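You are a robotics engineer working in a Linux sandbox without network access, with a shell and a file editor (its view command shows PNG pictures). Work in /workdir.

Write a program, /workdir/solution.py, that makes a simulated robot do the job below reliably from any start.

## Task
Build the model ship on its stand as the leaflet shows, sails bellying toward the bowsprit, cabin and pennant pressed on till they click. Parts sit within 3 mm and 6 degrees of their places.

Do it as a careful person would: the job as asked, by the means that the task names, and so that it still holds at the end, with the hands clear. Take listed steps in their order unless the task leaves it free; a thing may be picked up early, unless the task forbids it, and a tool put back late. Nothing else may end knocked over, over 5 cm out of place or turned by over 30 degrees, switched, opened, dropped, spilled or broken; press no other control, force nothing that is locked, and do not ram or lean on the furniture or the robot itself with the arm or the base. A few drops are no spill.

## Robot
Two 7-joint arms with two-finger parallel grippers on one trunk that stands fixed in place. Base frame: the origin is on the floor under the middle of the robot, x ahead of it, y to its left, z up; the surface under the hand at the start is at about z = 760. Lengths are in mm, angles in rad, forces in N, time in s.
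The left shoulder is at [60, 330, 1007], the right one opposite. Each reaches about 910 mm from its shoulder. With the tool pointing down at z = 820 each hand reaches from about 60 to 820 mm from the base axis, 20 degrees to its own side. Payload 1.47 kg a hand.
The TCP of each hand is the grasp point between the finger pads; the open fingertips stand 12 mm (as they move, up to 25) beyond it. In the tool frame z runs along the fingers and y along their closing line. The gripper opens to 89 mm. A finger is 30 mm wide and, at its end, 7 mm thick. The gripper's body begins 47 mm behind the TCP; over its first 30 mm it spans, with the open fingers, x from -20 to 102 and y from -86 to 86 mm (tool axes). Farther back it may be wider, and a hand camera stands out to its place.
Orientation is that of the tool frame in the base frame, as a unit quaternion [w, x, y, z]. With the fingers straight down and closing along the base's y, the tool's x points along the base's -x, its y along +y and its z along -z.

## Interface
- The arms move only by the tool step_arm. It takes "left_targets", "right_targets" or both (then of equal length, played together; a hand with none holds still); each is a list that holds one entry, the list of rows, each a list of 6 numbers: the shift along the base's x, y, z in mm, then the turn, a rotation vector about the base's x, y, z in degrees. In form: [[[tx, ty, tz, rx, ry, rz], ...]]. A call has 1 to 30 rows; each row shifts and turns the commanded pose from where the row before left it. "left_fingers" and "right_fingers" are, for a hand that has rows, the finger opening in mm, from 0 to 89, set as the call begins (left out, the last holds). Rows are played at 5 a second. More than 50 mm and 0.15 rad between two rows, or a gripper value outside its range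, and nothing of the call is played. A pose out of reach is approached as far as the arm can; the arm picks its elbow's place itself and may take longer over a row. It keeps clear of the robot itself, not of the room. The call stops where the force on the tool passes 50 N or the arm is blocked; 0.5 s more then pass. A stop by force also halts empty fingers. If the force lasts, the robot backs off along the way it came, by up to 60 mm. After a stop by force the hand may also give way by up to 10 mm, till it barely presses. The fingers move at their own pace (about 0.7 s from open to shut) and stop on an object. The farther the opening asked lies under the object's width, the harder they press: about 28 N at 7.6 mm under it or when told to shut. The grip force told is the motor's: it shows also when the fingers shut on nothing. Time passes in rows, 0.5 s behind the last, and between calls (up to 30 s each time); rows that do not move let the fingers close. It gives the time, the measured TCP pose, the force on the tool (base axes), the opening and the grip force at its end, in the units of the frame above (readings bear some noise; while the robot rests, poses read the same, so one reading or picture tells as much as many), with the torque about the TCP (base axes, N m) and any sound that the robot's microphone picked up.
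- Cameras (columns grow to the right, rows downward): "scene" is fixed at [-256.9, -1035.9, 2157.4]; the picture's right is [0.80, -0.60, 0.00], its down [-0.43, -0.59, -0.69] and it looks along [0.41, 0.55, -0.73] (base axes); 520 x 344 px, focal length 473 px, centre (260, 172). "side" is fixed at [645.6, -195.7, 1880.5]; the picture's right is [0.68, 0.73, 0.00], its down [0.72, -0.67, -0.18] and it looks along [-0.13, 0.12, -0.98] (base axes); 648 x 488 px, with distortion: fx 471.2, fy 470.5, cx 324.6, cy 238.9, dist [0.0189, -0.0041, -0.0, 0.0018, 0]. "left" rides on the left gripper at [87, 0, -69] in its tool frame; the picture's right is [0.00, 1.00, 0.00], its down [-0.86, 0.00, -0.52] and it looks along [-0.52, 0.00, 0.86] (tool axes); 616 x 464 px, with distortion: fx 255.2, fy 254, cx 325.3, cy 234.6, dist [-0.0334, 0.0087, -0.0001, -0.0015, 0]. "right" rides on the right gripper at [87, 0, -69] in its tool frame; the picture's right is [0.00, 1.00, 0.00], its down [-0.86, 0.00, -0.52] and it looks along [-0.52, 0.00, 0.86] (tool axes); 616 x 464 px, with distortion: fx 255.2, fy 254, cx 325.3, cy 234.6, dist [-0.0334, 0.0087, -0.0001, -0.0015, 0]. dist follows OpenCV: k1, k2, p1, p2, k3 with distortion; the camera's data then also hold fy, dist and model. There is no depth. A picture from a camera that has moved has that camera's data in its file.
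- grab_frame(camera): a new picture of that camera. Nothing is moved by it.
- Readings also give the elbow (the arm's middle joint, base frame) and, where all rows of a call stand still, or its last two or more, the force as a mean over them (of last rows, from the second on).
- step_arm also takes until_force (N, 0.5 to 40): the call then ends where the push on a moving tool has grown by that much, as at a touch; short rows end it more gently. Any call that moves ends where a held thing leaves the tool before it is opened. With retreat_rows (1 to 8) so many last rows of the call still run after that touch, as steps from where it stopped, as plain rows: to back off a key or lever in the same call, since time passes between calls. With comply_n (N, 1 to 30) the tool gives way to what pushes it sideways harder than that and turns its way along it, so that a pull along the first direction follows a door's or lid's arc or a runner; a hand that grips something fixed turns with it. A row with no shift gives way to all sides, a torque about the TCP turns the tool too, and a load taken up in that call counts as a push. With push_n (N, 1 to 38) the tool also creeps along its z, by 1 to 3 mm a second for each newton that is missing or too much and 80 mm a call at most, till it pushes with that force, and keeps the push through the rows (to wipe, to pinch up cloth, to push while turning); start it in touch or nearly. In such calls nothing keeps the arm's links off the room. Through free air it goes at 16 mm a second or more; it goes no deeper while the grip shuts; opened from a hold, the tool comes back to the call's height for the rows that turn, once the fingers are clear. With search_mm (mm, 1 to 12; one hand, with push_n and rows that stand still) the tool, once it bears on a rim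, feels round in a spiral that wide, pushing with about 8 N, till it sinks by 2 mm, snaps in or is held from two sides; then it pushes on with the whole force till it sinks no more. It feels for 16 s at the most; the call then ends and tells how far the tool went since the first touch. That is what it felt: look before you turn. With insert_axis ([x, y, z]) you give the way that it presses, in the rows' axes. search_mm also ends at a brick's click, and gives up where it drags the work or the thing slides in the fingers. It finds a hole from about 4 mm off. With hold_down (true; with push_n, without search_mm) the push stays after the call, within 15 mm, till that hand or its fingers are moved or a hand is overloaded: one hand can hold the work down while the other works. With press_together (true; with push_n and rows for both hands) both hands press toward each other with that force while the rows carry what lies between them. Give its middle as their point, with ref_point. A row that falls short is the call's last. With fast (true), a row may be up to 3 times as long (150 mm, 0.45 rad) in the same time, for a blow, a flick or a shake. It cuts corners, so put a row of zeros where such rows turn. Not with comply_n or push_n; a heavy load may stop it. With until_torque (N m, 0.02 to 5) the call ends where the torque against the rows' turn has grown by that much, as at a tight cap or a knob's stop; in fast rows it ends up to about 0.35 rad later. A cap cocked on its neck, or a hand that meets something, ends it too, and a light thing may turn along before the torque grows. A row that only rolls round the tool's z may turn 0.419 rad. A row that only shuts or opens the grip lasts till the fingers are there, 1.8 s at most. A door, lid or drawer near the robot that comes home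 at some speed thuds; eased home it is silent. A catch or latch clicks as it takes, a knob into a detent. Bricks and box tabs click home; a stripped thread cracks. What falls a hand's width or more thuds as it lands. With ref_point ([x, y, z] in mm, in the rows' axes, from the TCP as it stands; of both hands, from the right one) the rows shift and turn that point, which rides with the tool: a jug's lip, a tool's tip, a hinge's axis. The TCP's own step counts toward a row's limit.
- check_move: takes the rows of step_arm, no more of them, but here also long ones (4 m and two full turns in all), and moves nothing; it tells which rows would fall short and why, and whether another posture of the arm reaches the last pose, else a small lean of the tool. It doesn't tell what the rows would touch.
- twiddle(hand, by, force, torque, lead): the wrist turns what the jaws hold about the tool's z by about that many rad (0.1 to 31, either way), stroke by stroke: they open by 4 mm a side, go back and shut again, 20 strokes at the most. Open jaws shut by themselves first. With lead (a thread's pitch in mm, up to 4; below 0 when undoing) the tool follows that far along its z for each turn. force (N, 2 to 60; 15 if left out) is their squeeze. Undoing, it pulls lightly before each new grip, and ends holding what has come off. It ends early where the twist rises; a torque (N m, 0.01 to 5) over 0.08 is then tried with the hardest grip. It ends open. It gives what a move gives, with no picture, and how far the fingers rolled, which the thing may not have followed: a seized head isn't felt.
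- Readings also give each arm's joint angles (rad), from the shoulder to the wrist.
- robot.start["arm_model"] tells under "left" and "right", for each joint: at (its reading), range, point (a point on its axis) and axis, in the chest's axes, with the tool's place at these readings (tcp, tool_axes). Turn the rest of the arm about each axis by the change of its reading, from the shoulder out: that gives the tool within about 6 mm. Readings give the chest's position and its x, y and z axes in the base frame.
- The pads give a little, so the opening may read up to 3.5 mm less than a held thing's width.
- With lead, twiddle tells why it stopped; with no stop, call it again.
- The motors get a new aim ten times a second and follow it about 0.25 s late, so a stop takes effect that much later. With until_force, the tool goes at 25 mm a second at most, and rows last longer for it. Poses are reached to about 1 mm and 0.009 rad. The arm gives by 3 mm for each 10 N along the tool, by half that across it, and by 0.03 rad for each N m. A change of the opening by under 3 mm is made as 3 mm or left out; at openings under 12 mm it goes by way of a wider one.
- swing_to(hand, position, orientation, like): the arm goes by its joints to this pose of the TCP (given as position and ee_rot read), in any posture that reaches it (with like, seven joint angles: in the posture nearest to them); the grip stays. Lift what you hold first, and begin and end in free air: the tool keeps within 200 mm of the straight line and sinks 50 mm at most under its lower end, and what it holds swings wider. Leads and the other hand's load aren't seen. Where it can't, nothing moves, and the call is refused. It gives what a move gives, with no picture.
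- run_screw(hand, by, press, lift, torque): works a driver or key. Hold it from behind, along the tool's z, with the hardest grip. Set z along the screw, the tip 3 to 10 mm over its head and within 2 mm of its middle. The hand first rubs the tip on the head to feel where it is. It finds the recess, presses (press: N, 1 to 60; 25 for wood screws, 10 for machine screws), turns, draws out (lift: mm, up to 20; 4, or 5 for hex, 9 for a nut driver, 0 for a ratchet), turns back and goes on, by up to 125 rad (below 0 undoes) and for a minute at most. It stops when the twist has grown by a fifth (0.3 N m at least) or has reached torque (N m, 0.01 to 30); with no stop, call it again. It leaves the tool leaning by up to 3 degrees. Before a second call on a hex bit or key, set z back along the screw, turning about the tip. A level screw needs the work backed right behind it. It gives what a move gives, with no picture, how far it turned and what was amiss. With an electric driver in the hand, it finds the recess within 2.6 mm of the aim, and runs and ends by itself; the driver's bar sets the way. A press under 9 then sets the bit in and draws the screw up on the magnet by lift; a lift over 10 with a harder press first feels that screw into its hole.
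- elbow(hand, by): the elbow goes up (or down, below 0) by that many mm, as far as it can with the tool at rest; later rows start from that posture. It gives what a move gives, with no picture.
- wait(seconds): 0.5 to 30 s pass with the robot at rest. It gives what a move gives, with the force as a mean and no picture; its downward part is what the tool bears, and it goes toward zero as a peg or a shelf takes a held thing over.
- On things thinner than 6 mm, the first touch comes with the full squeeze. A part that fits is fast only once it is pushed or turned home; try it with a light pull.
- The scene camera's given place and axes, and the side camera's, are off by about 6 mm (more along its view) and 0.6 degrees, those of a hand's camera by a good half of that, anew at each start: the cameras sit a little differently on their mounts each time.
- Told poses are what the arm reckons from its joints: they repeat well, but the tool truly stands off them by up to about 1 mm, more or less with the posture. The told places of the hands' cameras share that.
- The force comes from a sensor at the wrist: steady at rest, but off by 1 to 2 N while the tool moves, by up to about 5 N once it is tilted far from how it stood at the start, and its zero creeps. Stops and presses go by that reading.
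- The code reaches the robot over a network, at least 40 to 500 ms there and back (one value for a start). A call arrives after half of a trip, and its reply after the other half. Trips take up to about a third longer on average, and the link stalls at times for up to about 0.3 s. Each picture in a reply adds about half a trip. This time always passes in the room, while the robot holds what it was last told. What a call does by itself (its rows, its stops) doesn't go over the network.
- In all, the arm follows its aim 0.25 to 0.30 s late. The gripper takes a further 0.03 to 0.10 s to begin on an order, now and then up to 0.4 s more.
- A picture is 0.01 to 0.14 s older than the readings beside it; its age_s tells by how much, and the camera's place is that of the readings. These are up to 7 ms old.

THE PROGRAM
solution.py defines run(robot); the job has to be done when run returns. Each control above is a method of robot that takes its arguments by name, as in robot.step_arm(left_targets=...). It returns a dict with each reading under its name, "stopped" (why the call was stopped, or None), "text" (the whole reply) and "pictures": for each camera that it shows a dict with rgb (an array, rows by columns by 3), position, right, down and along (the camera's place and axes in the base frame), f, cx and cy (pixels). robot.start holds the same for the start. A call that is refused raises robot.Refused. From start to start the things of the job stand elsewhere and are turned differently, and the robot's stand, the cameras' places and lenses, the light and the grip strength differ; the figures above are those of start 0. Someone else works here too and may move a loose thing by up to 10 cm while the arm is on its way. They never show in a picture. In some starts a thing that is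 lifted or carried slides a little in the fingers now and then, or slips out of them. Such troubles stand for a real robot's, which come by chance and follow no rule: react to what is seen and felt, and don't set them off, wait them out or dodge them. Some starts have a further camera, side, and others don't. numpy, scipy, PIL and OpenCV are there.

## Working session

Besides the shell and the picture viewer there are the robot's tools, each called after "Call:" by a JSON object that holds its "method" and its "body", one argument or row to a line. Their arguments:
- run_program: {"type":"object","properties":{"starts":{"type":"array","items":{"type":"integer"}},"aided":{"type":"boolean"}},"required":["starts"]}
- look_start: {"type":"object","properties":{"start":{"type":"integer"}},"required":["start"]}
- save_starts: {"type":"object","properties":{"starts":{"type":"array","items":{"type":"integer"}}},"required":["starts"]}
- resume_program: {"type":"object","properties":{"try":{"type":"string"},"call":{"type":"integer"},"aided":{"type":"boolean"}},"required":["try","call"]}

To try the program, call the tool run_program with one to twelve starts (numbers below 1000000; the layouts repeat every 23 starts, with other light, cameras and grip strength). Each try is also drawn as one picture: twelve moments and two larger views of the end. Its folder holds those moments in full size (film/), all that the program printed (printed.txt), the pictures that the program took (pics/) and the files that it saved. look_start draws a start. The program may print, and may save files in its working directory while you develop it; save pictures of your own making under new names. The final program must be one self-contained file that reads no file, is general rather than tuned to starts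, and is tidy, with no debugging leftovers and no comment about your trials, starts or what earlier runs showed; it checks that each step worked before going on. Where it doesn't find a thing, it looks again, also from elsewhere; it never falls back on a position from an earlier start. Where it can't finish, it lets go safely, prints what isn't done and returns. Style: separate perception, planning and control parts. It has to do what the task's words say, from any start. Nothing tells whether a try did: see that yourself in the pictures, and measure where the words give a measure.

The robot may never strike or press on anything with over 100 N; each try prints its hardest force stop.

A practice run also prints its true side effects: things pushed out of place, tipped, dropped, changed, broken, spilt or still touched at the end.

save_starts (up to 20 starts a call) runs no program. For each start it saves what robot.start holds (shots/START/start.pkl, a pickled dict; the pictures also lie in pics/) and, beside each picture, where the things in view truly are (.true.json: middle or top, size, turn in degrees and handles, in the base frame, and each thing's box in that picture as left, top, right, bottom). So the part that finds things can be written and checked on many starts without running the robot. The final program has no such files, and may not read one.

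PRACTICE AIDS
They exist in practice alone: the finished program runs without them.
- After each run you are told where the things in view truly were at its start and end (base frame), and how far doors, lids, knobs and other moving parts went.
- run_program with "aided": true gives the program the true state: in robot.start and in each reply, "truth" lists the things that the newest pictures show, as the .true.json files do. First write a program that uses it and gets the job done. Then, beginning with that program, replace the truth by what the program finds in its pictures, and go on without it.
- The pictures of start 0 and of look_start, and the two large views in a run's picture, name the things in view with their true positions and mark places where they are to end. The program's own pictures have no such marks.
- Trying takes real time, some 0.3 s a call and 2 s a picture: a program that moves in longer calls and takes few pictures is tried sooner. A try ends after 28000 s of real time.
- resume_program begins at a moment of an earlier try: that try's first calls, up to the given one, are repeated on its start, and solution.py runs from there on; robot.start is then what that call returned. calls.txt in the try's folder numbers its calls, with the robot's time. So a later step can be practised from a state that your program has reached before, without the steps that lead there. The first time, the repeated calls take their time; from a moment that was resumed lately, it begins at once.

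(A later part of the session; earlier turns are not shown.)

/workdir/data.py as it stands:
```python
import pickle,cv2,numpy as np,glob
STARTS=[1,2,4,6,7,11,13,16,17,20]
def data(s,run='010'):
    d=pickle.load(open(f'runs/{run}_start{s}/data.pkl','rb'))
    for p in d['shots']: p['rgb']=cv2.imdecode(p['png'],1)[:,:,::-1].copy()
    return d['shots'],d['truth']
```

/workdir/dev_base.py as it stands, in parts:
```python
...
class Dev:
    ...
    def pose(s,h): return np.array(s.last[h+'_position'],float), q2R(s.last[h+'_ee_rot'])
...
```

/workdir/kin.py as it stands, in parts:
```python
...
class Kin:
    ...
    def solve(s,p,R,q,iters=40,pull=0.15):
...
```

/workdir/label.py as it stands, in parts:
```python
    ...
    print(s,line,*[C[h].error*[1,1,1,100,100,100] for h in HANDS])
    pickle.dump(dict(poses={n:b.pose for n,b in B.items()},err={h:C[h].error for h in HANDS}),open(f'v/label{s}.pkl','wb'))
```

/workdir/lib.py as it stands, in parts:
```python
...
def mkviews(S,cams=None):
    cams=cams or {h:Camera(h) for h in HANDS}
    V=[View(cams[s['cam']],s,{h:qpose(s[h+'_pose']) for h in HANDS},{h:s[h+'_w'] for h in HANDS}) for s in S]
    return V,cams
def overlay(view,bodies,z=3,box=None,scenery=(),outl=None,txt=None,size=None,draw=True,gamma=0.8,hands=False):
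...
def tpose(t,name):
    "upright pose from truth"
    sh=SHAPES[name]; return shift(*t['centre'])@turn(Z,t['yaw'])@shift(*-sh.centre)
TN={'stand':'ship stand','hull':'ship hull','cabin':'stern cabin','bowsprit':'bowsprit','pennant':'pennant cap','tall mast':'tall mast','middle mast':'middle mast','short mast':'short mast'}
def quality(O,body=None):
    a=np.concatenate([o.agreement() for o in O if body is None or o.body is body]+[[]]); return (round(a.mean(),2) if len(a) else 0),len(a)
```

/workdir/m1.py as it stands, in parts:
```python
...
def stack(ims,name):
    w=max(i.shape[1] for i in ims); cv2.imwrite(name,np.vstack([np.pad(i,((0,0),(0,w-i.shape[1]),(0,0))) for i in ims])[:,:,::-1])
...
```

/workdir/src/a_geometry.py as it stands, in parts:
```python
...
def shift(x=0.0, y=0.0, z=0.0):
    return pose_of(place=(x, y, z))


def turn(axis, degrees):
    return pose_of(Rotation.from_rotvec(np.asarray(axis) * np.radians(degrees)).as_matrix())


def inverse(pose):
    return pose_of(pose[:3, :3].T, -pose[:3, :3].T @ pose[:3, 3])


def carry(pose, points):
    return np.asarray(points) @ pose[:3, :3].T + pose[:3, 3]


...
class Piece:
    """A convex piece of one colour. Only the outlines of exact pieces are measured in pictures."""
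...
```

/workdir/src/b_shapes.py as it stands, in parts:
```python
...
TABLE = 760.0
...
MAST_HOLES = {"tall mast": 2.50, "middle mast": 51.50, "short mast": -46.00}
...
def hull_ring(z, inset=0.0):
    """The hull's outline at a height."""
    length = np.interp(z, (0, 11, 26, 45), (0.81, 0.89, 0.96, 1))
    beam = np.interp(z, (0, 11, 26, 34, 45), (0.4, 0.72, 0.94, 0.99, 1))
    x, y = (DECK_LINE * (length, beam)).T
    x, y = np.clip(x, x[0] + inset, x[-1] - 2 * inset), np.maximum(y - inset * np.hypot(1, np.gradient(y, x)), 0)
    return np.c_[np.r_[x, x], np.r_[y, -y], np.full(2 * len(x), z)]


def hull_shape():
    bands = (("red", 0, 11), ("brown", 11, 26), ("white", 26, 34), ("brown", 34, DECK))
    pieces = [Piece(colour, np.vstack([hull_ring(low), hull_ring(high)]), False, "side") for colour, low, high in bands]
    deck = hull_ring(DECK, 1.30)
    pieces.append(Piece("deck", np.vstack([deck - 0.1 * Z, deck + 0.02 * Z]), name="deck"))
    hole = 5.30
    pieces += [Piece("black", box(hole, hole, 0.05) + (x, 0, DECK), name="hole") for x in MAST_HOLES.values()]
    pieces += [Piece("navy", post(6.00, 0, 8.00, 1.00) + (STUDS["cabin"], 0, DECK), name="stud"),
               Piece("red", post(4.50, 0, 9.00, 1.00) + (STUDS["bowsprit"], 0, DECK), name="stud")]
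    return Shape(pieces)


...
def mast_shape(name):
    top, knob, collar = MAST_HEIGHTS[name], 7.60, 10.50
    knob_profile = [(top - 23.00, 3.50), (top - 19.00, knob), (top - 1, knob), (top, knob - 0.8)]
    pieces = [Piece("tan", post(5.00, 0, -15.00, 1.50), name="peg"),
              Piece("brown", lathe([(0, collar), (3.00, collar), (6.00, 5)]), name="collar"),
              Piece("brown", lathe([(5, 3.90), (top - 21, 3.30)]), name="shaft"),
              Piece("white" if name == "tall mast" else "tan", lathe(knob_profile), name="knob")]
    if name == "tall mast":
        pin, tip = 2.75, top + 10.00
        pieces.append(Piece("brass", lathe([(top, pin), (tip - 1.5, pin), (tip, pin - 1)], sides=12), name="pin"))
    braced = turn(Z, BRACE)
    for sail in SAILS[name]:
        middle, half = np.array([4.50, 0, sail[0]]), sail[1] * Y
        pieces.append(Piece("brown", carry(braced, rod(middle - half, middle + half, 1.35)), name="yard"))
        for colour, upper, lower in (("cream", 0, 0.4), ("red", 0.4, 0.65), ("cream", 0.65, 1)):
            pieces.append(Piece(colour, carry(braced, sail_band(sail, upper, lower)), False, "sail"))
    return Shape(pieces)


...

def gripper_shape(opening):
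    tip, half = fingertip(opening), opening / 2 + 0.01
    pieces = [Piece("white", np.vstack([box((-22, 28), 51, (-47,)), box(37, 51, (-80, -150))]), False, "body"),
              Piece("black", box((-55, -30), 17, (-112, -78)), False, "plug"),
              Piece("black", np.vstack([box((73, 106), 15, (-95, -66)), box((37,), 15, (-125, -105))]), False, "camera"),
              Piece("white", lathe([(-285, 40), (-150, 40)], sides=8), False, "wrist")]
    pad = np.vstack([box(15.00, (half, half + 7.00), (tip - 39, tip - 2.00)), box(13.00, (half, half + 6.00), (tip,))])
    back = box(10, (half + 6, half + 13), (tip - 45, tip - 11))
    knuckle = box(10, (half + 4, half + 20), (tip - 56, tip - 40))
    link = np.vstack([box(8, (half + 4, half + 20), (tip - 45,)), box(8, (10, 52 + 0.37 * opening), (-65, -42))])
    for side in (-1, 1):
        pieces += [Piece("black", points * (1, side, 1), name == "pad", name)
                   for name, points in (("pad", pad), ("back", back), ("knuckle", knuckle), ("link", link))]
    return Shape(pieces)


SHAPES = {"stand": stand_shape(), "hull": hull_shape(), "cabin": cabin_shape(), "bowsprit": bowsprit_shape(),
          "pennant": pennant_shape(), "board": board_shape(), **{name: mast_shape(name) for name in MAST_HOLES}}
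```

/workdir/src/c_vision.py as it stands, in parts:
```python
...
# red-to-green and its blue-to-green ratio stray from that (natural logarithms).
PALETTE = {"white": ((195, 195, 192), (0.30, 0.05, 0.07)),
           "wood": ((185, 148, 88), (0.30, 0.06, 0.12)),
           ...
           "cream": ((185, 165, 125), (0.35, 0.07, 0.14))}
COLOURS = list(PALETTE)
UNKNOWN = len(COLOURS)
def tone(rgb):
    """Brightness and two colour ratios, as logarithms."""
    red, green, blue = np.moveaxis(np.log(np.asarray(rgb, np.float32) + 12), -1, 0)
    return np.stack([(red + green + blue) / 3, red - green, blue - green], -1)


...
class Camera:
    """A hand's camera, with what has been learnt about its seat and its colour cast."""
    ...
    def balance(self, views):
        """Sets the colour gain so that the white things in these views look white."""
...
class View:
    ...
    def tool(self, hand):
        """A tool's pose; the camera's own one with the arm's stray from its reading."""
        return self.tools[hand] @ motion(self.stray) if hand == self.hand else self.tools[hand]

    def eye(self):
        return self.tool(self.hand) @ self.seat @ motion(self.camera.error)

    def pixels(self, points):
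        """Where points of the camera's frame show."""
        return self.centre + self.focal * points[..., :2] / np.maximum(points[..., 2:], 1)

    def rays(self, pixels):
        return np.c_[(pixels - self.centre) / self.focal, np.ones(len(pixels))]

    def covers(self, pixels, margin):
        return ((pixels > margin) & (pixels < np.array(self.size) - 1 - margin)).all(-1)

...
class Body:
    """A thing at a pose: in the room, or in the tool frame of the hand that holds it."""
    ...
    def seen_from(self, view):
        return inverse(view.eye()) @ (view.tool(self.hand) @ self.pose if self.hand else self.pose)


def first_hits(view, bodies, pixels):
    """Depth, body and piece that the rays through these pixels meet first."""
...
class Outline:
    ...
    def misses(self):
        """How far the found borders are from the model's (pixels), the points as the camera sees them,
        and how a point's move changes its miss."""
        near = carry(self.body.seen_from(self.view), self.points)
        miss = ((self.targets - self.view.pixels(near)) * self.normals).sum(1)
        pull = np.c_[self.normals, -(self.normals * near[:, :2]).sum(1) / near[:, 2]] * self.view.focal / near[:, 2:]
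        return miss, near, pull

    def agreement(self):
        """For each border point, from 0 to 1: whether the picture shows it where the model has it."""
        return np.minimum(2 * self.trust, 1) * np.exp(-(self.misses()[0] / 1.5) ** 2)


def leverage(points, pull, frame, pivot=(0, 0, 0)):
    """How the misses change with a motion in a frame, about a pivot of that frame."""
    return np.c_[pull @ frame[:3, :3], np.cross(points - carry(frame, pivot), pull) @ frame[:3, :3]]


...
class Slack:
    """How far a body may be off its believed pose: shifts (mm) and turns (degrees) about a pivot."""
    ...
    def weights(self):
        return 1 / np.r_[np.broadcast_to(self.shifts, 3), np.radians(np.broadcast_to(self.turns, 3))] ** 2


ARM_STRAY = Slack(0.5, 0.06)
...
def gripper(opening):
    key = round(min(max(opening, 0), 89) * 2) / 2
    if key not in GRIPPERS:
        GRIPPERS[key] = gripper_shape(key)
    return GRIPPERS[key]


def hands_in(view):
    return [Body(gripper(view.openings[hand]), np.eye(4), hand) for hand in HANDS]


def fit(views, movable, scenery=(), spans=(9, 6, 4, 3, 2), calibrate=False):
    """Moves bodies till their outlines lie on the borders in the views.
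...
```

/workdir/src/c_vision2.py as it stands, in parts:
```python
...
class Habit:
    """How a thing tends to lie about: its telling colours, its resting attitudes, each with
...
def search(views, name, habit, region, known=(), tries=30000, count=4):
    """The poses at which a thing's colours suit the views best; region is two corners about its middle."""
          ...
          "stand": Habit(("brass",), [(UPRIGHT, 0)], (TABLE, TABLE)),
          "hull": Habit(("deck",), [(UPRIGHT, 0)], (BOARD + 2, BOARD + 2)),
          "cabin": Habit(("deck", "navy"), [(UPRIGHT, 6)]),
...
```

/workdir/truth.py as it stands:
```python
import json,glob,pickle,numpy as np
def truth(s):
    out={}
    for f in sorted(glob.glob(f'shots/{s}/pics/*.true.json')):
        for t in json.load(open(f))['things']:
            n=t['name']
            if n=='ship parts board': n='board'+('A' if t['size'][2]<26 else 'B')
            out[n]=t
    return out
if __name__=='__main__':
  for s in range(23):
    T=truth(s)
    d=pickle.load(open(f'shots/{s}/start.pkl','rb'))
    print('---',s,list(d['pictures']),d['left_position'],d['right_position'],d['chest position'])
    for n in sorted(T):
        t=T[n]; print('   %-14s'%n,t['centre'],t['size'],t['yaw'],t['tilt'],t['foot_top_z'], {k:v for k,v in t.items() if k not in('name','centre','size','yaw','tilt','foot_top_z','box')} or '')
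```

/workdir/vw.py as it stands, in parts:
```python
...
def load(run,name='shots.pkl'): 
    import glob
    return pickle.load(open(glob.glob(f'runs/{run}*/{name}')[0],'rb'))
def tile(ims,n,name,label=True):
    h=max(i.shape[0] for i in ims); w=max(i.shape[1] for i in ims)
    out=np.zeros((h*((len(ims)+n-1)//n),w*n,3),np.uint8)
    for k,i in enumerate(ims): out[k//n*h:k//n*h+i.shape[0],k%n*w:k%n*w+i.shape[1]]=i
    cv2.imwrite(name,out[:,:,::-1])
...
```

```bash
cd /workdir && python3 - <<'EOF'
s=open('src/c_vision.py').read()
s=s.replace("key = round(min(max(opening, 0), 89) * 2) / 2","key = 89 if opening > 88 else round(max(opening, 0) * 2) / 2")
open('src/c_vision.py','w').write(s)
EOF
cat > label0.py <<'EOF'
from lib import *
from vw import load
from truth import truth
S=load('004'); T=truth(0); V,C=mkviews(S)
X0=pickle.load(open('mount0.pkl','rb'))
for h in HANDS: C[h].balance([v for v in V if v.hand==h]); C[h].error=X0[h]*[1,1,1,.01,.01,.01]
def sees(v,b): 
    p=carry(b.seen_from(v),b.shape.centre); return p[2]>30 and v.covers(v.pixels(p),-20) and p[2]<520
B={n:Body(SHAPES[n],tpose(T[TN[n]],n)) for n in('stand','hull','cabin','bowsprit','pennant')}
for k in 'AB': t=T['board'+k]; B[k]=Body(SHAPES['board'],shift(*t['centre'][:2],TABLE)@turn(Z,t['yaw']))
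for n in MAST_HOLES:
    tc=np.array(T[TN[n]]['centre']); probe=Body(SHAPES[n],shift(*(tc-SHAPES[n].centre))); vs=[v for v in V if sees(v,probe)]; res=[]
    for P,sc in search(vs,n,HABITS[n],(tc[:2]-14,tc[:2]+14),[],tries=400000,count=6):
        b=Body(SHAPES[n],P); q=quality(fit(vs,{b:Slack(6,10)},spans=(8,6,4,3,2,2))); res.append((q[0]*q[1]**0.3,b,sc,q))
    res.sort(key=lambda r:-r[0]); B[n]=res[0][1]; print(n,res[0][3])
pickle.dump(dict(poses={n:b.pose for n,b in B.items()},err={h:C[h].error for h in HANDS}),open(f'v/label0.pkl','wb'))
EOF
cat >> data.py <<'EOF'
def anydata(s):
    if s==0:
        from vw import load; from truth import truth
        return load('004'),truth(0)
    return data(s)
EOF
cat > tune.py <<'EOF'
"tunes the literals with two decimals in src/b_shapes.py against labelled pictures"
from lib import *
from data import *
import re,sys,lib
from multiprocessing import Pool
SRC=open('src/b_shapes.py').read()
LIT=[m for m in re.finditer(r'(?<![\d.])\d+\.\d\d(?!\d)',SRC) if not any(k in SRC[SRC.rfind('\n',0,m.start()):SRC.find('\n',m.start())] for k in('np.interp','0.02 * Z','0.37','("cream", 0,')) and m.group()!='0.05']
def build(src):
    g=dict(vars(lib)); g['Shape']=lambda p:p; exec(src,g); d=dict(g['SHAPES']); d['grip']=g['gripper_shape'](89); return d
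base=build(SRC); D=[]
for m in LIT:
    new=build(SRC[:m.start()]+repr(float(m.group())+0.01)+SRC[m.end():])
    D.append({n:[(a.points-b.points)/0.01 for a,b in zip(new[n],base[n])] for n in base})
DD={n:[np.stack([d[n][i] for d in D],-1) for i in range(len(base[n]))] for n in base}
def scene(s):
    S,T=anydata(s); V,C=mkviews(S); L=pickle.load(open(f'v/label{s}.pkl','rb'))
    for h in HANDS: C[h].balance([v for v,x in zip(V,S) if v.hand==h and (s==0 or x['tag']=='survey')]); C[h].error=L['err'][h].copy()
    B={n:Body(SHAPES['board' if n in 'AB' else n],P) for n,P in L['poses'].items()}; mov={}
    for n,b in B.items():
        if n in 'AB': t=T['board'+n]; b.pose=shift(*t['centre'][:2],TABLE)@turn(Z,t['yaw']); mov[b]=Slack((.5,.5,.02),(.02,.02,.4))
        elif 'mast' in n or T[TN[n]]['tilt']>=2: mov[b]=Slack(3,5)
        else:
            z={'hull':771,'stand':760}.get(n, 769 if T[TN[n]]['foot_top_z'][0]>765 else 760)
            b.pose=tpose(T[TN[n]],n); b.pose[2,3]=z; mov[b]=Slack((.5,.5,.5 if n=='hull' else .05),(.05,.05,.4))
    return S,V,C,B,mov,L
def one(s):
    S,V,C,B,mov,L=scene(s)
    O=fit(V,mov,calibrate=True,spans=(5,3,3,2.5))
    pickle.dump(dict(poses={n:b.pose for n,b in B.items()},err={h:C[h].error for h in HANDS}),open(f'v/label{s}.pkl','wb'))
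    items=list(mov)+V+list(C.values()); sl={id(x):slice(6*i,6*i+6) for i,x in enumerate(items)}; n=6*len(items); m=len(LIT)
    H=np.zeros((n+m,n+m)); g=np.zeros(n+m); name={id(b):('board' if k in 'AB' else k) for k,b in B.items()}
    for b in mov: H[sl[id(b)],sl[id(b)]]=np.diag(mov[b].weights())
    for v in V: H[sl[id(v)],sl[id(v)]]=np.diag(ARM_STRAY.weights())
    for c in C.values(): H[sl[id(c)],sl[id(c)]]=Camera('x').certainty
    stats=[]; Q={}
    for o in O:
        if not len(o.points): continue
        v,b=o.view,o.body; miss,pts,pull=o.misses(); R=np.zeros((len(miss),n+m)); room=inverse(v.eye()); nm=name.get(id(b),'grip')
        if b in mov: R[:,sl[id(b)]]=leverage(pts,pull,room,carry(b.pose,b.shape.centre)); R[:,sl[id(v)]]=-leverage(pts,pull,room@v.tool(v.hand))
        R[:,sl[id(v.camera)]]=-leverage(pts,pull,np.eye(4)); pb=pull@b.seen_from(v)[:3,:3]
        for i in np.unique(o.pieces):
            k=np.flatnonzero(o.pieces==i); E=b.shape.edge_ends[b.shape.edge_piece==i]; a,d=E[:,0],E[:,1]-E[:,0]
            t=(((o.points[k,None]-a)*d).sum(2)/(d*d).sum(1)).clip(0,1); e=np.linalg.norm(a+t[...,None]*d-o.points[k,None],axis=2).argmin(1); t=t[np.arange(len(k)),e]
            P=b.shape.pieces[i].points; ix=[np.linalg.norm(E[e,j,None]-P,axis=2).argmin(1) for j in(0,1)]
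            R[k,n:]=np.einsum('kd,kdm->km',pb[k],DD[nm][i][ix[0]]*(1-t)[:,None,None]+DD[nm][i][ix[1]]*t[:,None,None])
        w=o.trust/(1+(miss/1.2)**2)**2/0.8**2; u=np.flatnonzero(abs(R).sum(0)>0); Ru=R[:,u]
        H[np.ix_(u,u)]+=Ru.T@(Ru*w[:,None]); g[n:]+=R[:,n:].T@(miss*w)
        Q.setdefault(nm,[]).append(o.agreement())
    K=np.linalg.solve(H[:n,:n],H[:n,n:])
    return H[n:,n:]-H[n:,:n]@K,g[n:],{k:np.concatenate(x) for k,x in Q.items()}
if __name__=='__main__':
    R=Pool(2).map(one,[0]+STARTS); H=sum(r[0] for r in R)+np.eye(len(LIT))*8; g=sum(r[1] for r in R); d=(np.linalg.solve(H,g)*1.3).clip(-1.5,1.5)
    print({k[:5]:round(float(np.concatenate([r[2][k] for r in R if k in r[2]]).mean()),2) for k in R[1][2]},'step %.2f max %.2f'%(np.sqrt((d**2).mean()),abs(d).max()))
    out=SRC
    for m,x in list(zip(LIT,d))[::-1]:
        val=float(m.group())+x; out=out[:m.start()]+('%.2f'%max(val,0.01)).replace('0.05','0.06')+out[m.end():]
    open('src/b_shapes.py','w').write(out)
EOF
export OMP_NUM_THREADS=1 OPENBLAS_NUM_THREADS=1; python3 label0.py; cp src/b_shapes.py v/b_shapes0.py; time (for i in 1 2 3 4; do python3 tune.py; done); diff v/b_shapes0.py src/b_shapes.py | grep '^>' | cut -c1-150
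```

```text
tall mast (np.float64(0.52), 2453)
middle mast (np.float64(0.46), 2405)
short mast (np.float64(0.66), 1670)
{'stand': 0.71, 'hull': 0.51, 'cabin': 0.44, 'bowsp': 0.47, 'penna': 0.5, 'board': 0.59, 'tall ': 0.58, 'middl': 0.65, 'short': 0.65, 'grip': 0.51} step 0.54 max 1.50
{'stand': 0.74, 'hull': 0.52, 'cabin': 0.47, 'bowsp': 0.54, 'penna': 0.54, 'board': 0.6, 'tall ': 0.62, 'middl': 0.7, 'short': 0.69, 'grip': 0.53} step 0.60 max 1.50
{'stand': 0.75, 'hull': 0.53, 'cabin': 0.47, 'bowsp': 0.57, 'penna': 0.54, 'board': 0.59, 'tall ': 0.65, 'middl': 0.71, 'short': 0.7, 'grip': 0.6} step 0.55 max 1.50
{'stand': 0.76, 'hull': 0.51, 'cabin': 0.47, 'bowsp': 0.57, 'penna': 0.54, 'board': 0.6, 'tall ': 0.67, 'middl': 0.71, 'short': 0.7, 'grip': 0.51} step 0.55 max 1.50
> KEEL = 35.19
> DECK = 43.39
> BRACE = -23.97
> STUDS = {"cabin": -93.91, "bowsprit": 90.86}
> MAST_HOLES = {"tall mast": 1.43, "middle mast": 50.08, "short mast": -47.20}
> MAST_HEIGHTS = {"tall mast": 182.74, "middle mast": 147.42, "short mast": 112.68}
> SAILS = {"tall mast": [(73.92, 38.83, 39, 43), (115.41, 32.09, 79, 35), (156.03, 26.26, 119, 28)],
>          "middle mast": [(76.83, 37.90, 37, 40), (121.50, 30.64, 83, 33)],
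>          "short mast": [(86.76, 34.94, 37, 38)]}
> DECK_LINE = np.array([(-125, 19.45), (-100, 23.15), (-70, 26.01), (-40, 26.98), (0, 27.25), (30, 26.93),
>                       (50, 25.57), (70, 22.73), (90, 17.47), (110, 8.72), (125, 1.60)])
>     slab = 18.75
>     pieces = [Piece("white", box(99.00, 41.78, (0, slab)), name="slab"),
>     for x, radius in ((-44.92, 2.85), (39.72, 4.34)):
>         foot, waist, flange, top = 10.49, (27.00, 5.51), 10.34, 48.31
>         for name, profile in (("foot", [(slab, foot), (22.52, foot), waist]),
>                               ("flange", [waist, (34.79, flange), (KEEL, flange)]),
>     deck = hull_ring(DECK, 1.49)
>     hole = 5.18
>     pieces += [Piece("navy", post(5.88, 0, 7.89, 1.31) + (STUDS["cabin"], 0, DECK), name="stud"),
>                Piece("red", post(4.01, 0, 9.19, 1.15) + (STUDS["bowsprit"], 0, DECK), name="stud")]
>     eaves, wall, pitch = 21.76, 20.66, 12.89
>     pieces = [Piece("navy", box(21.56, wall, (0, eaves)), name="walls"),
>               Piece("deck", box(23.36, 22.25, (eaves, 25.94)), name="roof"),
>     window = box(4.37, wall + 0.2, (7.98, 17.92))
>     spar_end, head, stay_end = (59.16, 0, 29.71), (11.66, 0, 57.14), (58.64, 0, 30.65)
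>     return Shape([Piece("red", box((-11, 16.33), 8.77, (0, 16.66)), name="block"),
>                   Piece("brown", rod((12, 0, 10.17), spar_end, 2.98, 1.66), name="spar"),
>                   Piece("brown", rod((6.63, 0, 16), head, 0.73), name="staff"),
>                   Piece("brown", rod(stay_end, head, 0.65), name="stay"),
>     cap, staff, neck = 7.34, 1.68, 18.02
>     return Shape([Piece("yellow", lathe([(0, cap), (13.28, cap), (neck, staff)]), name="cap"),
>                   Piece("yellow", lathe([(neck - 1, staff), (39.22, staff)], sides=10), name="staff"),
>                   Piece("red", sheet([(1, 0, 25.35), (1, 0, 38.96), (29.50, 0, 32.67)], 0.19), name="flag")])
>     top, knob, collar = MAST_HEIGHTS[name], 7.98, 11.92
>     knob_profile = [(top - 22.04, 3.95), (top - 17.92, knob), (top - 1, knob), (top, knob - 0.8)]
>     pieces = [Piece("tan", post(5.05, 0, -15.41, 0.87), name="peg"),
>               Piece("brown", lathe([(0, collar), (3.05, collar), (5.52, 5)]), name="collar"),
>               Piece("brown", lathe([(5, 3.80), (top - 21, 3.15)]), name="shaft"),
>         pin, tip = 2.84, top + 9.85
>         middle, half = np.array([5.51, 0, sail[0]]), sail[1] * Y
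>         pieces.append(Piece("brown", carry(braced, rod(middle - half, middle + half, 1.56)), name="yard"))
>     return Shape([Piece("wood", box(153.50, 117.89, (0, BOARD - TABLE)), name="board")])
>     return np.sqrt(52 ** 2 - ((opening - 21) / 2) ** 2) - 28.90
>     pad = np.vstack([box(15.59, (half, half + 6.57), (tip - 39, tip - 2.00)), box(13.63, (half, half + 6.00), (tip,))])
real	1m38.675s
user	3m8.242s
sys	0m0.841s
```

```bash
cd /workdir && cp v/b_shapes0.py src/b_shapes.py && sed -i "s/'hull':771/'hull':769/; s/\*1.3).clip/*1.0).clip/" tune.py && sed -i 's/(BOARD + 2, BOARD + 2)/(BOARD, BOARD)/' src/c_vision2.py && cat > pal.py <<'EOF'
from tune import *
def grab(s):
    S,V,C,B,mov,L=scene(s)
    for n,b in B.items(): b.pose=L['poses'][n]
    out={}; names=list(B)
    for v in V[::1 if s else 3]:
        bodies=list(B.values())+hands_in(v)
        u,w=np.meshgrid(np.arange(0,616,2.),np.arange(0,464,2.)); px=np.c_[u.ravel(),w.ravel()]
        d,o,p=first_hits(v,bodies,px); lab=(o*100+p).reshape(u.shape).astype(np.float32); k=np.ones((3,3))
        pure=(cv2.dilate(lab,k)==cv2.erode(lab,k)).ravel(); rgb=v.image[::2,::2].reshape(-1,3)*v.camera.gain
        e=v.eye(); r=v.rays(px)@e[:3,:3].T; g=e[:3,3]+r*((760-e[2,3])/r[:,2])[:,None]
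        A=L['poses']['A'][:3,3]; cloth=(o<0)&pure&(abs(g[:,0]-A[0])<120)&(g[:,1]<A[1]+200)&(g[:,1]>A[1]-780)
        out.setdefault(('cloth','-'),[]).append(rgb[cloth][::30])
        for l in np.unique(lab.ravel()[pure&(o>=0)]):
            oo,pp=int(l)//100,int(l)%100; pc=bodies[oo].shape.pieces[pp]; nm=names[oo] if oo<len(names) else 'grip'
            if nm=='grip' and pc.name!='pad': continue
            x=rgb[pure&(lab.ravel()==l)]; out.setdefault((pc.colour,('mast' if 'mast' in nm else nm if len(nm)>1 else '')+' '+pc.name),[]).append(x[::max(1,len(x)//60)])
    return {k:np.vstack(x) for k,x in out.items()}
if __name__=='__main__':
    R=Pool(2).map(grab,[0]+STARTS); pickle.dump(R,open('v/colours.pkl','wb'))
    for k in sorted({k for r in R for k in r}):
        x=np.vstack([r[k] for r in R if k in r]); t=tone(x)
        if len(x)<40: continue
        med=np.median(t,0); q=np.percentile(t,[8,92],axis=0)
        print('%-7s %-16s %5d'%(*k,len(x)),np.median(x,0).round().astype(int),med,q[0]-med,q[1]-med)
EOF
export OMP_NUM_THREADS=1 OPENBLAS_NUM_THREADS=1; time python3 pal.py
```

```text
black   grip pad         31413 [30 28 28] [ 3.71  0.04 -0.01] [-0.45 -0.1  -0.08] [0.42 0.09 0.13]
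black   hull hole         2596 [9 3 1] [ 2.77  0.34 -0.13] [-0.19 -0.2  -0.58] [1.39 0.27 0.13]
brass   mast pin           146 [153 108  30] [ 4.55  0.28 -1.05] [-0.61 -0.18 -0.56] [0.69 0.13 0.6 ]
brass   stand flange      7727 [126  83  15] [ 4.25  0.37 -1.25] [-0.41 -0.11 -0.29] [0.42 0.1  0.37]
brass   stand foot        4661 [137 100  26] [ 4.46  0.28 -1.08] [-0.52 -0.22 -0.31] [0.72 0.14 0.61]
brass   stand pin         2105 [138  93  16] [ 4.33  0.36 -1.3 ] [-0.56 -0.15 -0.34] [0.47 0.18 0.36]
brass   stand plate       2823 [99 73 28] [ 4.28  0.25 -0.78] [-0.73 -0.08 -0.22] [0.64 0.1  0.3 ]
brown   bowsprit spar      683 [56 33 22] [ 3.86  0.38 -0.22] [-0.46 -0.25 -0.22] [0.63 0.17 0.19]
brown   bowsprit stay       51 [172 140  99] [ 4.99  0.18 -0.23] [-0.86 -0.02 -0.1 ] [0.06 0.06 0.15]
brown   hull side        14086 [101  63  41] [ 4.34  0.39 -0.33] [-0.54 -0.24 -0.22] [0.59 0.14 0.27]
brown   mast collar       4119 [71 40 26] [ 4.01  0.46 -0.31] [-0.66 -0.21 -0.21] [0.56 0.14 0.27]
brown   mast shaft       17079 [74 45 34] [ 4.11  0.38 -0.19] [-0.41 -0.17 -0.13] [0.55 0.12 0.16]
brown   mast yard          110 [66 42 31] [ 4.02  0.29 -0.23] [-0.46 -0.21 -0.17] [0.87 0.18 0.17]
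cloth   -                57659 [ 13  55 122] [ 4.11 -0.96  0.68] [-0.36 -0.22 -0.07] [0.28 0.21 0.11]
cream   bowsprit jib      5432 [179 158 127] [ 5.11  0.09 -0.19] [-0.44 -0.17 -0.11] [0.48 0.1  0.24]
cream   mast sail        70394 [159 143 117] [ 5.01  0.08 -0.19] [-0.8  -0.11 -0.11] [0.4  0.15 0.18]
deck    cabin roof        7394 [162 117  54] [ 4.74  0.3  -0.65] [-0.35 -0.1  -0.11] [0.27 0.06 0.15]
deck    hull deck        11250 [147 105  51] [ 4.66  0.32 -0.62] [-0.37 -0.09 -0.1 ] [0.3  0.08 0.16]
navy    cabin walls       4174 [20 19 29] [3.54 0.07 0.23] [-0.35 -0.15 -0.25] [0.56 0.15 0.35]
navy    hull stud         2668 [36 36 62] [ 4.02 -0.03  0.48] [-0.41 -0.1  -0.45] [0.52 0.28 0.15]
red     bowsprit block    8797 [161  33  28] [ 4.23  1.32 -0.11] [-0.58 -0.27 -0.16] [0.37 0.15 0.16]
red     hull side          102 [131  32  24] [ 4.13  1.11 -0.22] [-0.56 -0.72 -0.16] [0.22 0.32 0.07]
red     hull stud         2408 [170  40  33] [ 4.32  1.27 -0.13] [-0.49 -0.5  -0.28] [0.37 0.3  0.14]
red     mast sail        23867 [150  60  52] [ 4.48  0.76 -0.16] [-0.61 -0.69 -0.2 ] [0.69 0.68 0.19]
red     pennant flag       714 [187  36  31] [ 4.3   1.37 -0.13] [-0.45 -0.24 -0.25] [0.3  0.15 0.12]
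tan     mast knob        10309 [173 130  64] [ 4.84  0.27 -0.6 ] [-0.47 -0.14 -0.15] [0.38 0.11 0.2 ]
tan     mast peg          7403 [152 111  56] [ 4.7   0.29 -0.61] [-0.49 -0.19 -0.17] [0.44 0.11 0.27]
white   hull side         1469 [198 193 198] [5.34 0.03 0.02] [-0.5  -0.07 -0.08] [0.23 0.1  0.08]
white   mast knob         4269 [208 212 215] [ 5.41 -0.01  0.01] [-1.37 -0.05 -0.08] [0.15 0.25 0.1 ]
white   stand slab       14394 [198 201 200] [ 5.36 -0.01  0.01] [-0.58 -0.08 -0.05] [0.19 0.04 0.12]
wood     board           24150 [170 147 105] [ 5.01  0.14 -0.3 ] [-0.58 -0.1  -0.09] [0.28 0.07 0.13]
yellow  cabin window       278 [138  97  34] [ 4.5   0.29 -0.7 ] [-0.56 -0.29 -0.56] [0.82 0.14 0.7 ]
yellow  pennant cap       4930 [178 132  28] [ 4.63  0.28 -1.2 ] [-0.74 -0.16 -0.28] [0.4  0.17 0.42]
yellow  pennant staff       96 [163 116  27] [ 4.57  0.32 -1.22] [-0.52 -0.16 -0.49] [0.43 0.17 0.36]
real	0m22.428s
user	0m39.017s
sys	0m2.591s
```

```bash
cd /workdir && python3 - <<'EOF'
import re
s=open('src/c_vision.py').read()
a=s.index('PALETTE = {'); b=s.index('COLOURS = ')
s=s[:a]+'''PALETTE = {"white": ((190, 192, 192), (0.35, 0.05, 0.07)),
           "wood": ((160, 138, 99), (0.35, 0.06, 0.09)),
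           "cloth": ((13, 55, 122), (0.30, 0.20, 0.10)),
           "oak": ((155, 112, 55), (0.35, 0.08, 0.13)),
           "brown": ((72, 43, 31), (0.40, 0.13, 0.15)),
           "red": ((170, 36, 31), (0.35, 0.24, 0.14)),
           "navy": ((26, 26, 45), (0.45, 0.13, 0.20)),
           "black": ((20, 18, 17), (0.55, 0.14, 0.12)),
           "yellow": ((175, 128, 28), (0.40, 0.11, 0.26)),
           "brass": ((135, 92, 20), (0.45, 0.12, 0.30)),
           "cream": ((160, 145, 118), (0.40, 0.07, 0.10))}
'''+s[b:]
open('src/c_vision.py','w').write(s)
for f in('src/b_shapes.py','src/c_vision2.py'):
    s=open(f).read().replace('Piece("deck"','Piece("oak"').replace('"tan"','"oak"').replace('Habit(("deck"','Habit(("oak"'); open(f,'w').write(s)
EOF
export OMP_NUM_THREADS=1 OPENBLAS_NUM_THREADS=1; cp src/b_shapes.py v/b_shapes0.py; time (for i in 1 2 3 4; do python3 tune.py; done); diff v/b_shapes0.py src/b_shapes.py | grep '^>' | cut -c1-150
cat > t4.py <<'EOF'
from tune import *
s=int(sys.argv[1]); S,V,C,B,mov,L=scene(s)
for n,b in B.items(): b.pose=L['poses'][n]
O=fit(V,mov,calibrate=True,spans=(3,2)); sz=(600,450); ims=[]
for a in sys.argv[2:]:
    i,n=a.split(':'); v=V[int(i)]
    if n=='f': ims.append(overlay(v,[],box=(130,255,280,400),size=sz,hands=True))
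    else:
        n=[k for k in B if k.startswith(n)][0]; ims.append(overlay(v,[B[n]],size=sz,scenery=[b for k,b in B.items() if k!=n]))
tile(ims,3,'v/a.png')
EOF
python3 t4.py 0 1:st 4:f 33:mi 18:bow 23:cab 10:hu
```

```text
{'stand': 0.7, 'hull': 0.7, 'cabin': 0.61, 'bowsp': 0.49, 'penna': 0.55, 'board': 0.82, 'tall ': 0.62, 'middl': 0.68, 'short': 0.69, 'grip': 0.5} step 0.52 max 1.50
{'stand': 0.74, 'hull': 0.73, 'cabin': 0.63, 'bowsp': 0.55, 'penna': 0.58, 'board': 0.82, 'tall ': 0.66, 'middl': 0.72, 'short': 0.72, 'grip': 0.56} step 0.49 max 1.50
{'stand': 0.76, 'hull': 0.75, 'cabin': 0.64, 'bowsp': 0.57, 'penna': 0.59, 'board': 0.82, 'tall ': 0.68, 'middl': 0.73, 'short': 0.73, 'grip': 0.58} step 0.40 max 1.50
{'stand': 0.76, 'hull': 0.74, 'cabin': 0.65, 'bowsp': 0.58, 'penna': 0.59, 'board': 0.83, 'tall ': 0.69, 'middl': 0.73, 'short': 0.74, 'grip': 0.52} step 0.38 max 1.50
> KEEL = 35.58
> DECK = 44.62
> BRACE = -23.52
> STUDS = {"cabin": -94.05, "bowsprit": 91.39}
> MAST_HOLES = {"tall mast": 1.67, "middle mast": 50.49, "short mast": -47.13}
> MAST_HEIGHTS = {"tall mast": 183.20, "middle mast": 148.10, "short mast": 113.04}
> SAILS = {"tall mast": [(74.08, 39.04, 39, 43), (115.64, 32.34, 79, 35), (155.48, 25.92, 119, 28)],
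>          "middle mast": [(77.24, 37.80, 37, 40), (122.07, 30.60, 83, 33)],
>          "short mast": [(87.04, 35.06, 37, 38)]}
> DECK_LINE = np.array([(-125, 19.08), (-100, 22.72), (-70, 25.44), (-40, 26.60), (0, 26.89), (30, 26.66),
>                       (50, 25.54), (70, 22.74), (90, 17.57), (110, 8.97), (125, 0.51)])
>     slab = 19.05
>     pieces = [Piece("white", box(99.27, 41.88, (0, slab)), name="slab"),
>     for x, radius in ((-45.03, 2.85), (39.84, 4.33)):
>         foot, waist, flange, top = 10.50, (27.07, 5.60), 10.34, 48.76
>         for name, profile in (("foot", [(slab, foot), (22.90, foot), waist]),
>                               ("flange", [waist, (35.02, flange), (KEEL, flange)]),
>     deck = hull_ring(DECK, 1.31)
>     hole = 5.24
>     pieces += [Piece("navy", post(6.01, 0, 7.99, 1.74) + (STUDS["cabin"], 0, DECK), name="stud"),
>                Piece("red", post(4.02, 0, 9.32, 1.24) + (STUDS["bowsprit"], 0, DECK), name="stud")]
>     eaves, wall, pitch = 22.22, 20.68, 12.91
>     pieces = [Piece("navy", box(21.57, wall, (0, eaves)), name="walls"),
>               Piece("oak", box(23.67, 22.52, (eaves, 26.00)), name="roof"),
>     window = box(4.41, wall + 0.2, (8.14, 17.93))
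>     spar_end, head, stay_end = (59.47, 0, 29.93), (12.09, 0, 57.40), (58.85, 0, 30.87)
>     return Shape([Piece("red", box((-11, 16.39), 8.76, (0, 16.87)), name="block"),
>                   Piece("brown", rod((12, 0, 10.36), spar_end, 3.00, 1.66), name="spar"),
>                   Piece("brown", rod((6.58, 0, 16), head, 0.73), name="staff"),
>                   Piece("brown", rod(stay_end, head, 0.68), name="stay"),
>     cap, staff, neck = 7.35, 1.69, 18.15
>     return Shape([Piece("yellow", lathe([(0, cap), (13.67, cap), (neck, staff)]), name="cap"),
>                   Piece("yellow", lathe([(neck - 1, staff), (39.70, staff)], sides=10), name="staff"),
>                   Piece("red", sheet([(1, 0, 25.61), (1, 0, 39.29), (29.22, 0, 32.94)], 0.20), name="flag")])
>     top, knob, collar = MAST_HEIGHTS[name], 8.01, 11.95
>     knob_profile = [(top - 22.16, 3.94), (top - 17.96, knob), (top - 1, knob), (top, knob - 0.8)]
>     pieces = [Piece("oak", post(5.07, 0, -16.02, 1.48), name="peg"),
>               Piece("brown", lathe([(0, collar), (3.06, collar), (5.57, 5)]), name="collar"),
>               Piece("brown", lathe([(5, 3.82), (top - 21, 3.15)]), name="shaft"),
>         pin, tip = 2.85, top + 9.89
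>         middle, half = np.array([5.55, 0, sail[0]]), sail[1] * Y
>         pieces.append(Piece("brown", carry(braced, rod(middle - half, middle + half, 1.59)), name="yard"))
>     return Shape([Piece("wood", box(154.15, 118.93, (0, BOARD - TABLE)), name="board")])
>     return np.sqrt(52 ** 2 - ((opening - 21) / 2) ** 2) - 28.10
>     pad = np.vstack([box(15.87, (half, half + 6.63), (tip - 39, tip - 1.94)), box(15.11, (half, half + 5.74), (tip,))])
real	1m31.445s
user	2m55.011s
sys	0m0.652s
```

View /workdir/v/a.png

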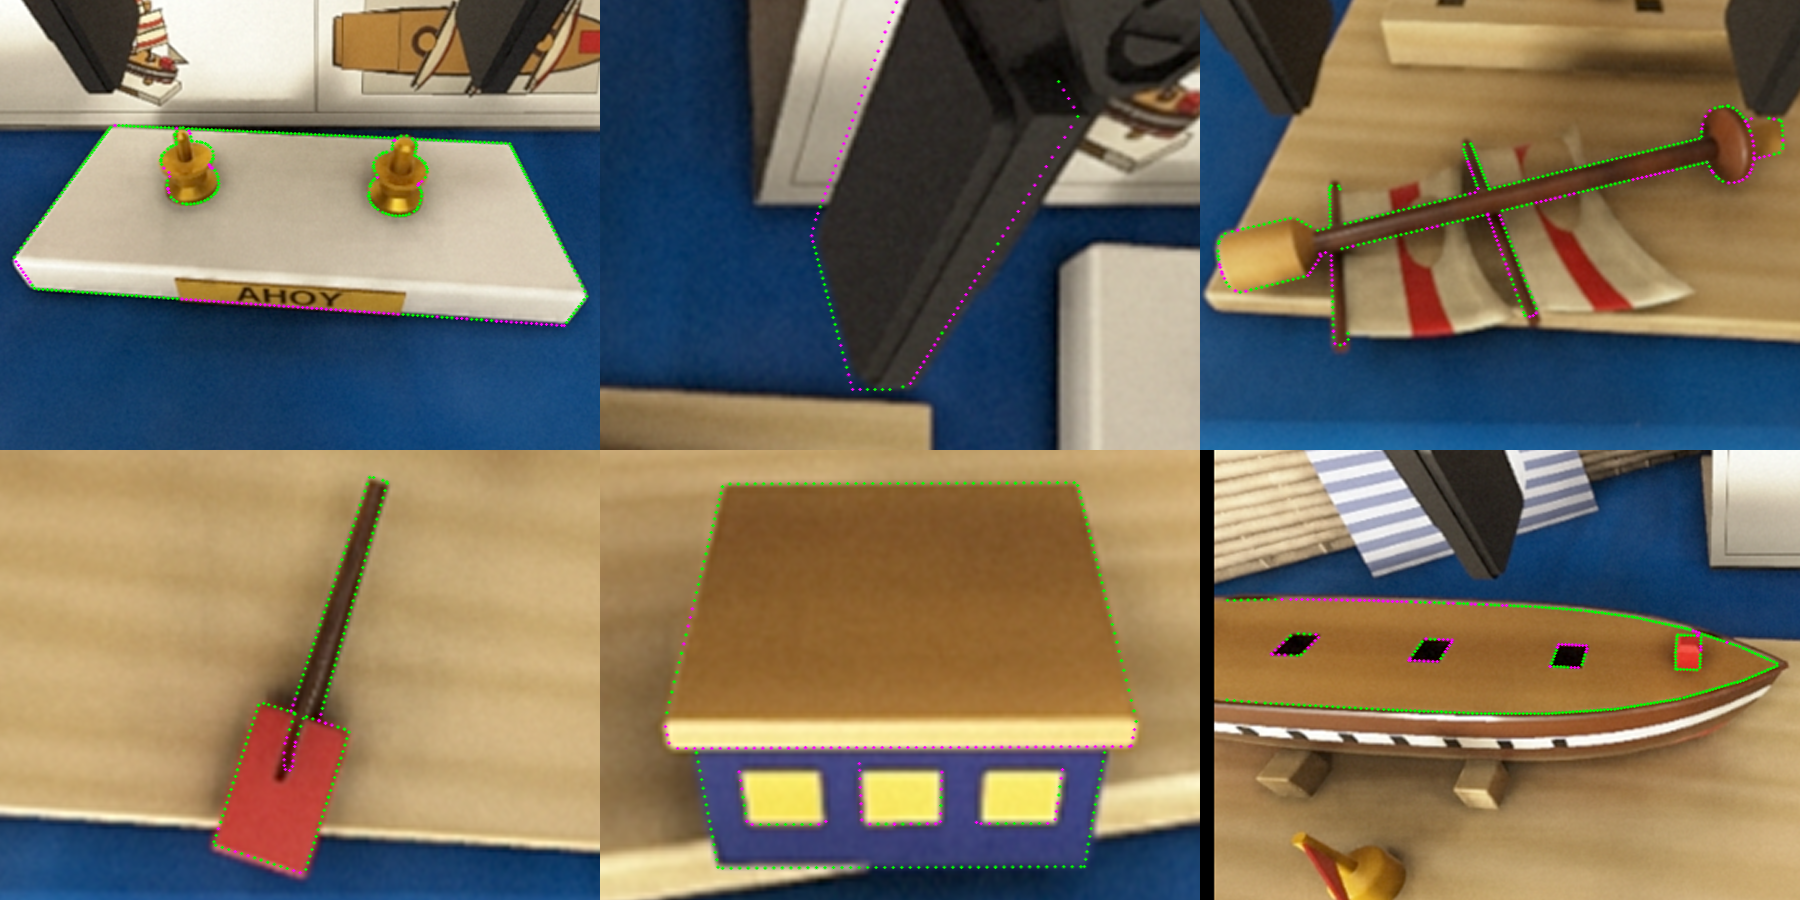

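```bash
cd /workdir && export OMP_NUM_THREADS=1 OPENBLAS_NUM_THREADS=1; python3 pal.py > /dev/null; cat > t5.py <<'EOF'
import pickle,numpy as np
np.set_printoptions(precision=2,suppress=True,linewidth=170)
R=pickle.load(open('v/colours.pkl','rb'))
G={'white':['stand slab'],'wood':[' board'],'cloth':['-'],'oak':['cabin roof','hull deck','mast knob'],'brown':['mast collar','mast shaft'],'red':['bowsprit block','hull stud','pennant flag'],'navy':['cabin walls','hull stud'],'black':['grip pad','hull hole'],'yellow':['pennant cap'],'brass':['stand flange','stand foot'],'cream':['bowsprit jib','mast sail']}
rng=np.random.default_rng(0)
D={c:np.vstack([rng.choice(r[(c,k)],300) for r in R for k in ks if (c,k) in r and len(r[(c,k)])>20]) for c,ks in G.items()}
def tone(x,c,m,d):
    x=np.minimum(x,255); t=np.log(x+c)-m*np.log(1-x/(255.+d)); return np.c_[t.mean(1),t[:,0]-t[:,1],t[:,2]-t[:,1]]
def model(T,slope):
    M={}
    for c,t in T.items():
        mu=np.median(t,0); b=np.zeros(3)
        if slope:
            w=np.ones(len(t))
            for _ in range(5):
                A=np.c_[np.ones(len(t)),t[:,0]-mu[0]]; co=np.linalg.lstsq(A*w[:,None],t[:,1:]*w[:,None],rcond=None)[0]; r=t[:,1:]-A@co; w=1/(1+((r/(1.5*np.median(abs(r),0)))**2).sum(1)/6)
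            mu[1:]=co[0]; b[1:]=co[1]
        r=t-mu-np.outer(t[:,0]-mu[0],b); M[c]=(mu,b,np.percentile(abs(r),80,axis=0)/1.28)
    return M
def acc(T,M):
    o=[]
    for c,t in T.items():
        ll=np.array([-4*np.log(1+(((t-mu-np.outer(t[:,0]-mu[0],b))/s)**2).sum(1)/5)-np.log(s).sum() for mu,b,s in M.values()])
        p=np.exp(ll-ll.max(0)); p/=p.sum(0); o.append(np.log(p[list(T).index(c)]+0.01).mean())
    return np.array(o)
for c,m,d in[(12,0,20),(25,0,20),(12,.5,20),(25,.5,20),(25,.5,60),(25,1,60),(40,1,60),(6,0,20)]:
    T={k:tone(x,c,m,d) for k,x in D.items()}
    print(c,m,d,*['%.3f'%acc(T,model(T,sl)).mean() for sl in(0,1)],acc(T,model(T,0)))
T={k:tone(x,25,.5,20) for k,x in D.items()}
for c,(mu,b,s) in model(T,0).items(): print(c,np.median(D[c],0).round(),mu,s,model(T,1)[c][1])
EOF
python3 t5.py
```

```text
12 0 20 -0.540 -0.427 [-0.28 -0.65 -0.02 -0.37 -0.38 -0.06 -0.39 -0.43 -0.88 -0.86 -1.61]
25 0 20 -0.523 -0.436 [-0.28 -0.63 -0.03 -0.33 -0.34 -0.05 -0.41 -0.4  -0.88 -0.8  -1.59]
12 0.5 20 -0.467 -0.426 [-0.23 -0.51 -0.03 -0.26 -0.36 -0.05 -0.4  -0.44 -0.81 -0.72 -1.34]
25 0.5 20 -0.471 -0.431 [-0.23 -0.51 -0.03 -0.3  -0.33 -0.05 -0.42 -0.4  -0.85 -0.7  -1.35]
25 0.5 60 -0.475 -0.430 [-0.22 -0.53 -0.03 -0.29 -0.32 -0.05 -0.41 -0.4  -0.84 -0.71 -1.41]
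25 1 60 -0.481 -0.434 [-0.23 -0.52 -0.03 -0.34 -0.33 -0.05 -0.42 -0.4  -0.87 -0.7  -1.39]
40 1 60 -0.503 -0.440 [-0.24 -0.54 -0.04 -0.42 -0.33 -0.06 -0.45 -0.39 -0.92 -0.75 -1.4 ]
6 0 20 -0.555 -0.423 [-0.29 -0.66 -0.02 -0.4  -0.42 -0.07 -0.38 -0.48 -0.86 -0.9  -1.63]
white [198. 201. 201.] [ 6.08 -0.02  0.01] [0.49 0.09 0.1 ] [ 0.   -0.1   0.06]
wood [169. 145. 104.] [ 5.45  0.24 -0.41] [0.38 0.07 0.08] [ 0.   -0.02 -0.06]
cloth [ 13.  54. 120.] [ 4.47 -0.81  0.77] [0.24 0.16 0.12] [ 0.   -0.52  0.34]
oak [157. 113.  54.] [ 5.1   0.44 -0.71] [0.33 0.07 0.1 ] [ 0.    0.01 -0.15]
brown [72. 42. 30.] [ 4.36  0.41 -0.21] [0.36 0.11 0.12] [ 0.   -0.02  0.07]
red [174.  35.  30.] [ 4.68  1.61 -0.1 ] [0.34 0.22 0.09] [0.  0.4 0.1]
navy [25. 25. 43.] [ 4.07 -0.    0.39] [0.36 0.09 0.23] [ 0.   -0.15  0.42]
black [14.  8.  6.] [ 3.52  0.08 -0.03] [0.45 0.1  0.06] [ 0.   -0.12  0.04]
yellow [174. 127.  26.] [ 5.04  0.45 -1.26] [0.48 0.09 0.27] [ 0.   -0.03 -0.41]
brass [134.  89.  16.] [ 4.7   0.44 -1.17] [0.4  0.09 0.19] [ 0.   -0.1  -0.14]
cream [175. 159. 130.] [ 5.6   0.12 -0.26] [0.65 0.16 0.15] [ 0.   -0.17  0.12]
```

```bash
cd /workdir && cat >> t5.py <<'EOF'
print('-----')
T={k:tone(x,12,.5,20) for k,x in D.items()}; lv=np.arange(256.); cur=np.log(lv+12)-.5*np.log(1-lv/275)
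for c,(mu,b,s) in model(T,1).items():
    o=[]
    for k in(-1,1):
        t=mu+k*s[0]*np.r_[1,b[1:]]; g=t[0]-(t[1]+t[2])/3; o.append(tuple(int(round(x)) for x in np.interp([g+t[1],g,g+t[2]],cur,lv)))
    print('"%s": (%s, %s, (%.2f, %.2f)),'%(c,o[0],o[1],s[1],s[2]))
EOF
python3 t5.py | sed -n '/-----/,$p'
```

```text
-----
"white": ((156, 153, 151), (235, 238, 240), (0.08, 0.10)),
"wood": ((131, 107, 72), (206, 186, 141), (0.07, 0.08)),
"cloth": ((9, 39, 89), (18, 73, 153), (0.15, 0.08)),
"oak": ((124, 83, 36), (193, 148, 76), (0.07, 0.10)),
"brown": ((46, 24, 15), (101, 68, 55), (0.12, 0.15)),
"red": ((134, 22, 16), (214, 54, 49), (0.20, 0.11)),
"navy": ((14, 12, 20), (39, 43, 79), (0.09, 0.19)),
"black": ((1, 0, 0), (27, 25, 24), (0.12, 0.08)),
"yellow": ((118, 76, 13), (221, 184, 49), (0.09, 0.25)),
"brass": ((94, 55, 5), (173, 132, 35), (0.09, 0.22)),
"cream": ((115, 95, 67), (222, 222, 207), (0.11, 0.13)),
```

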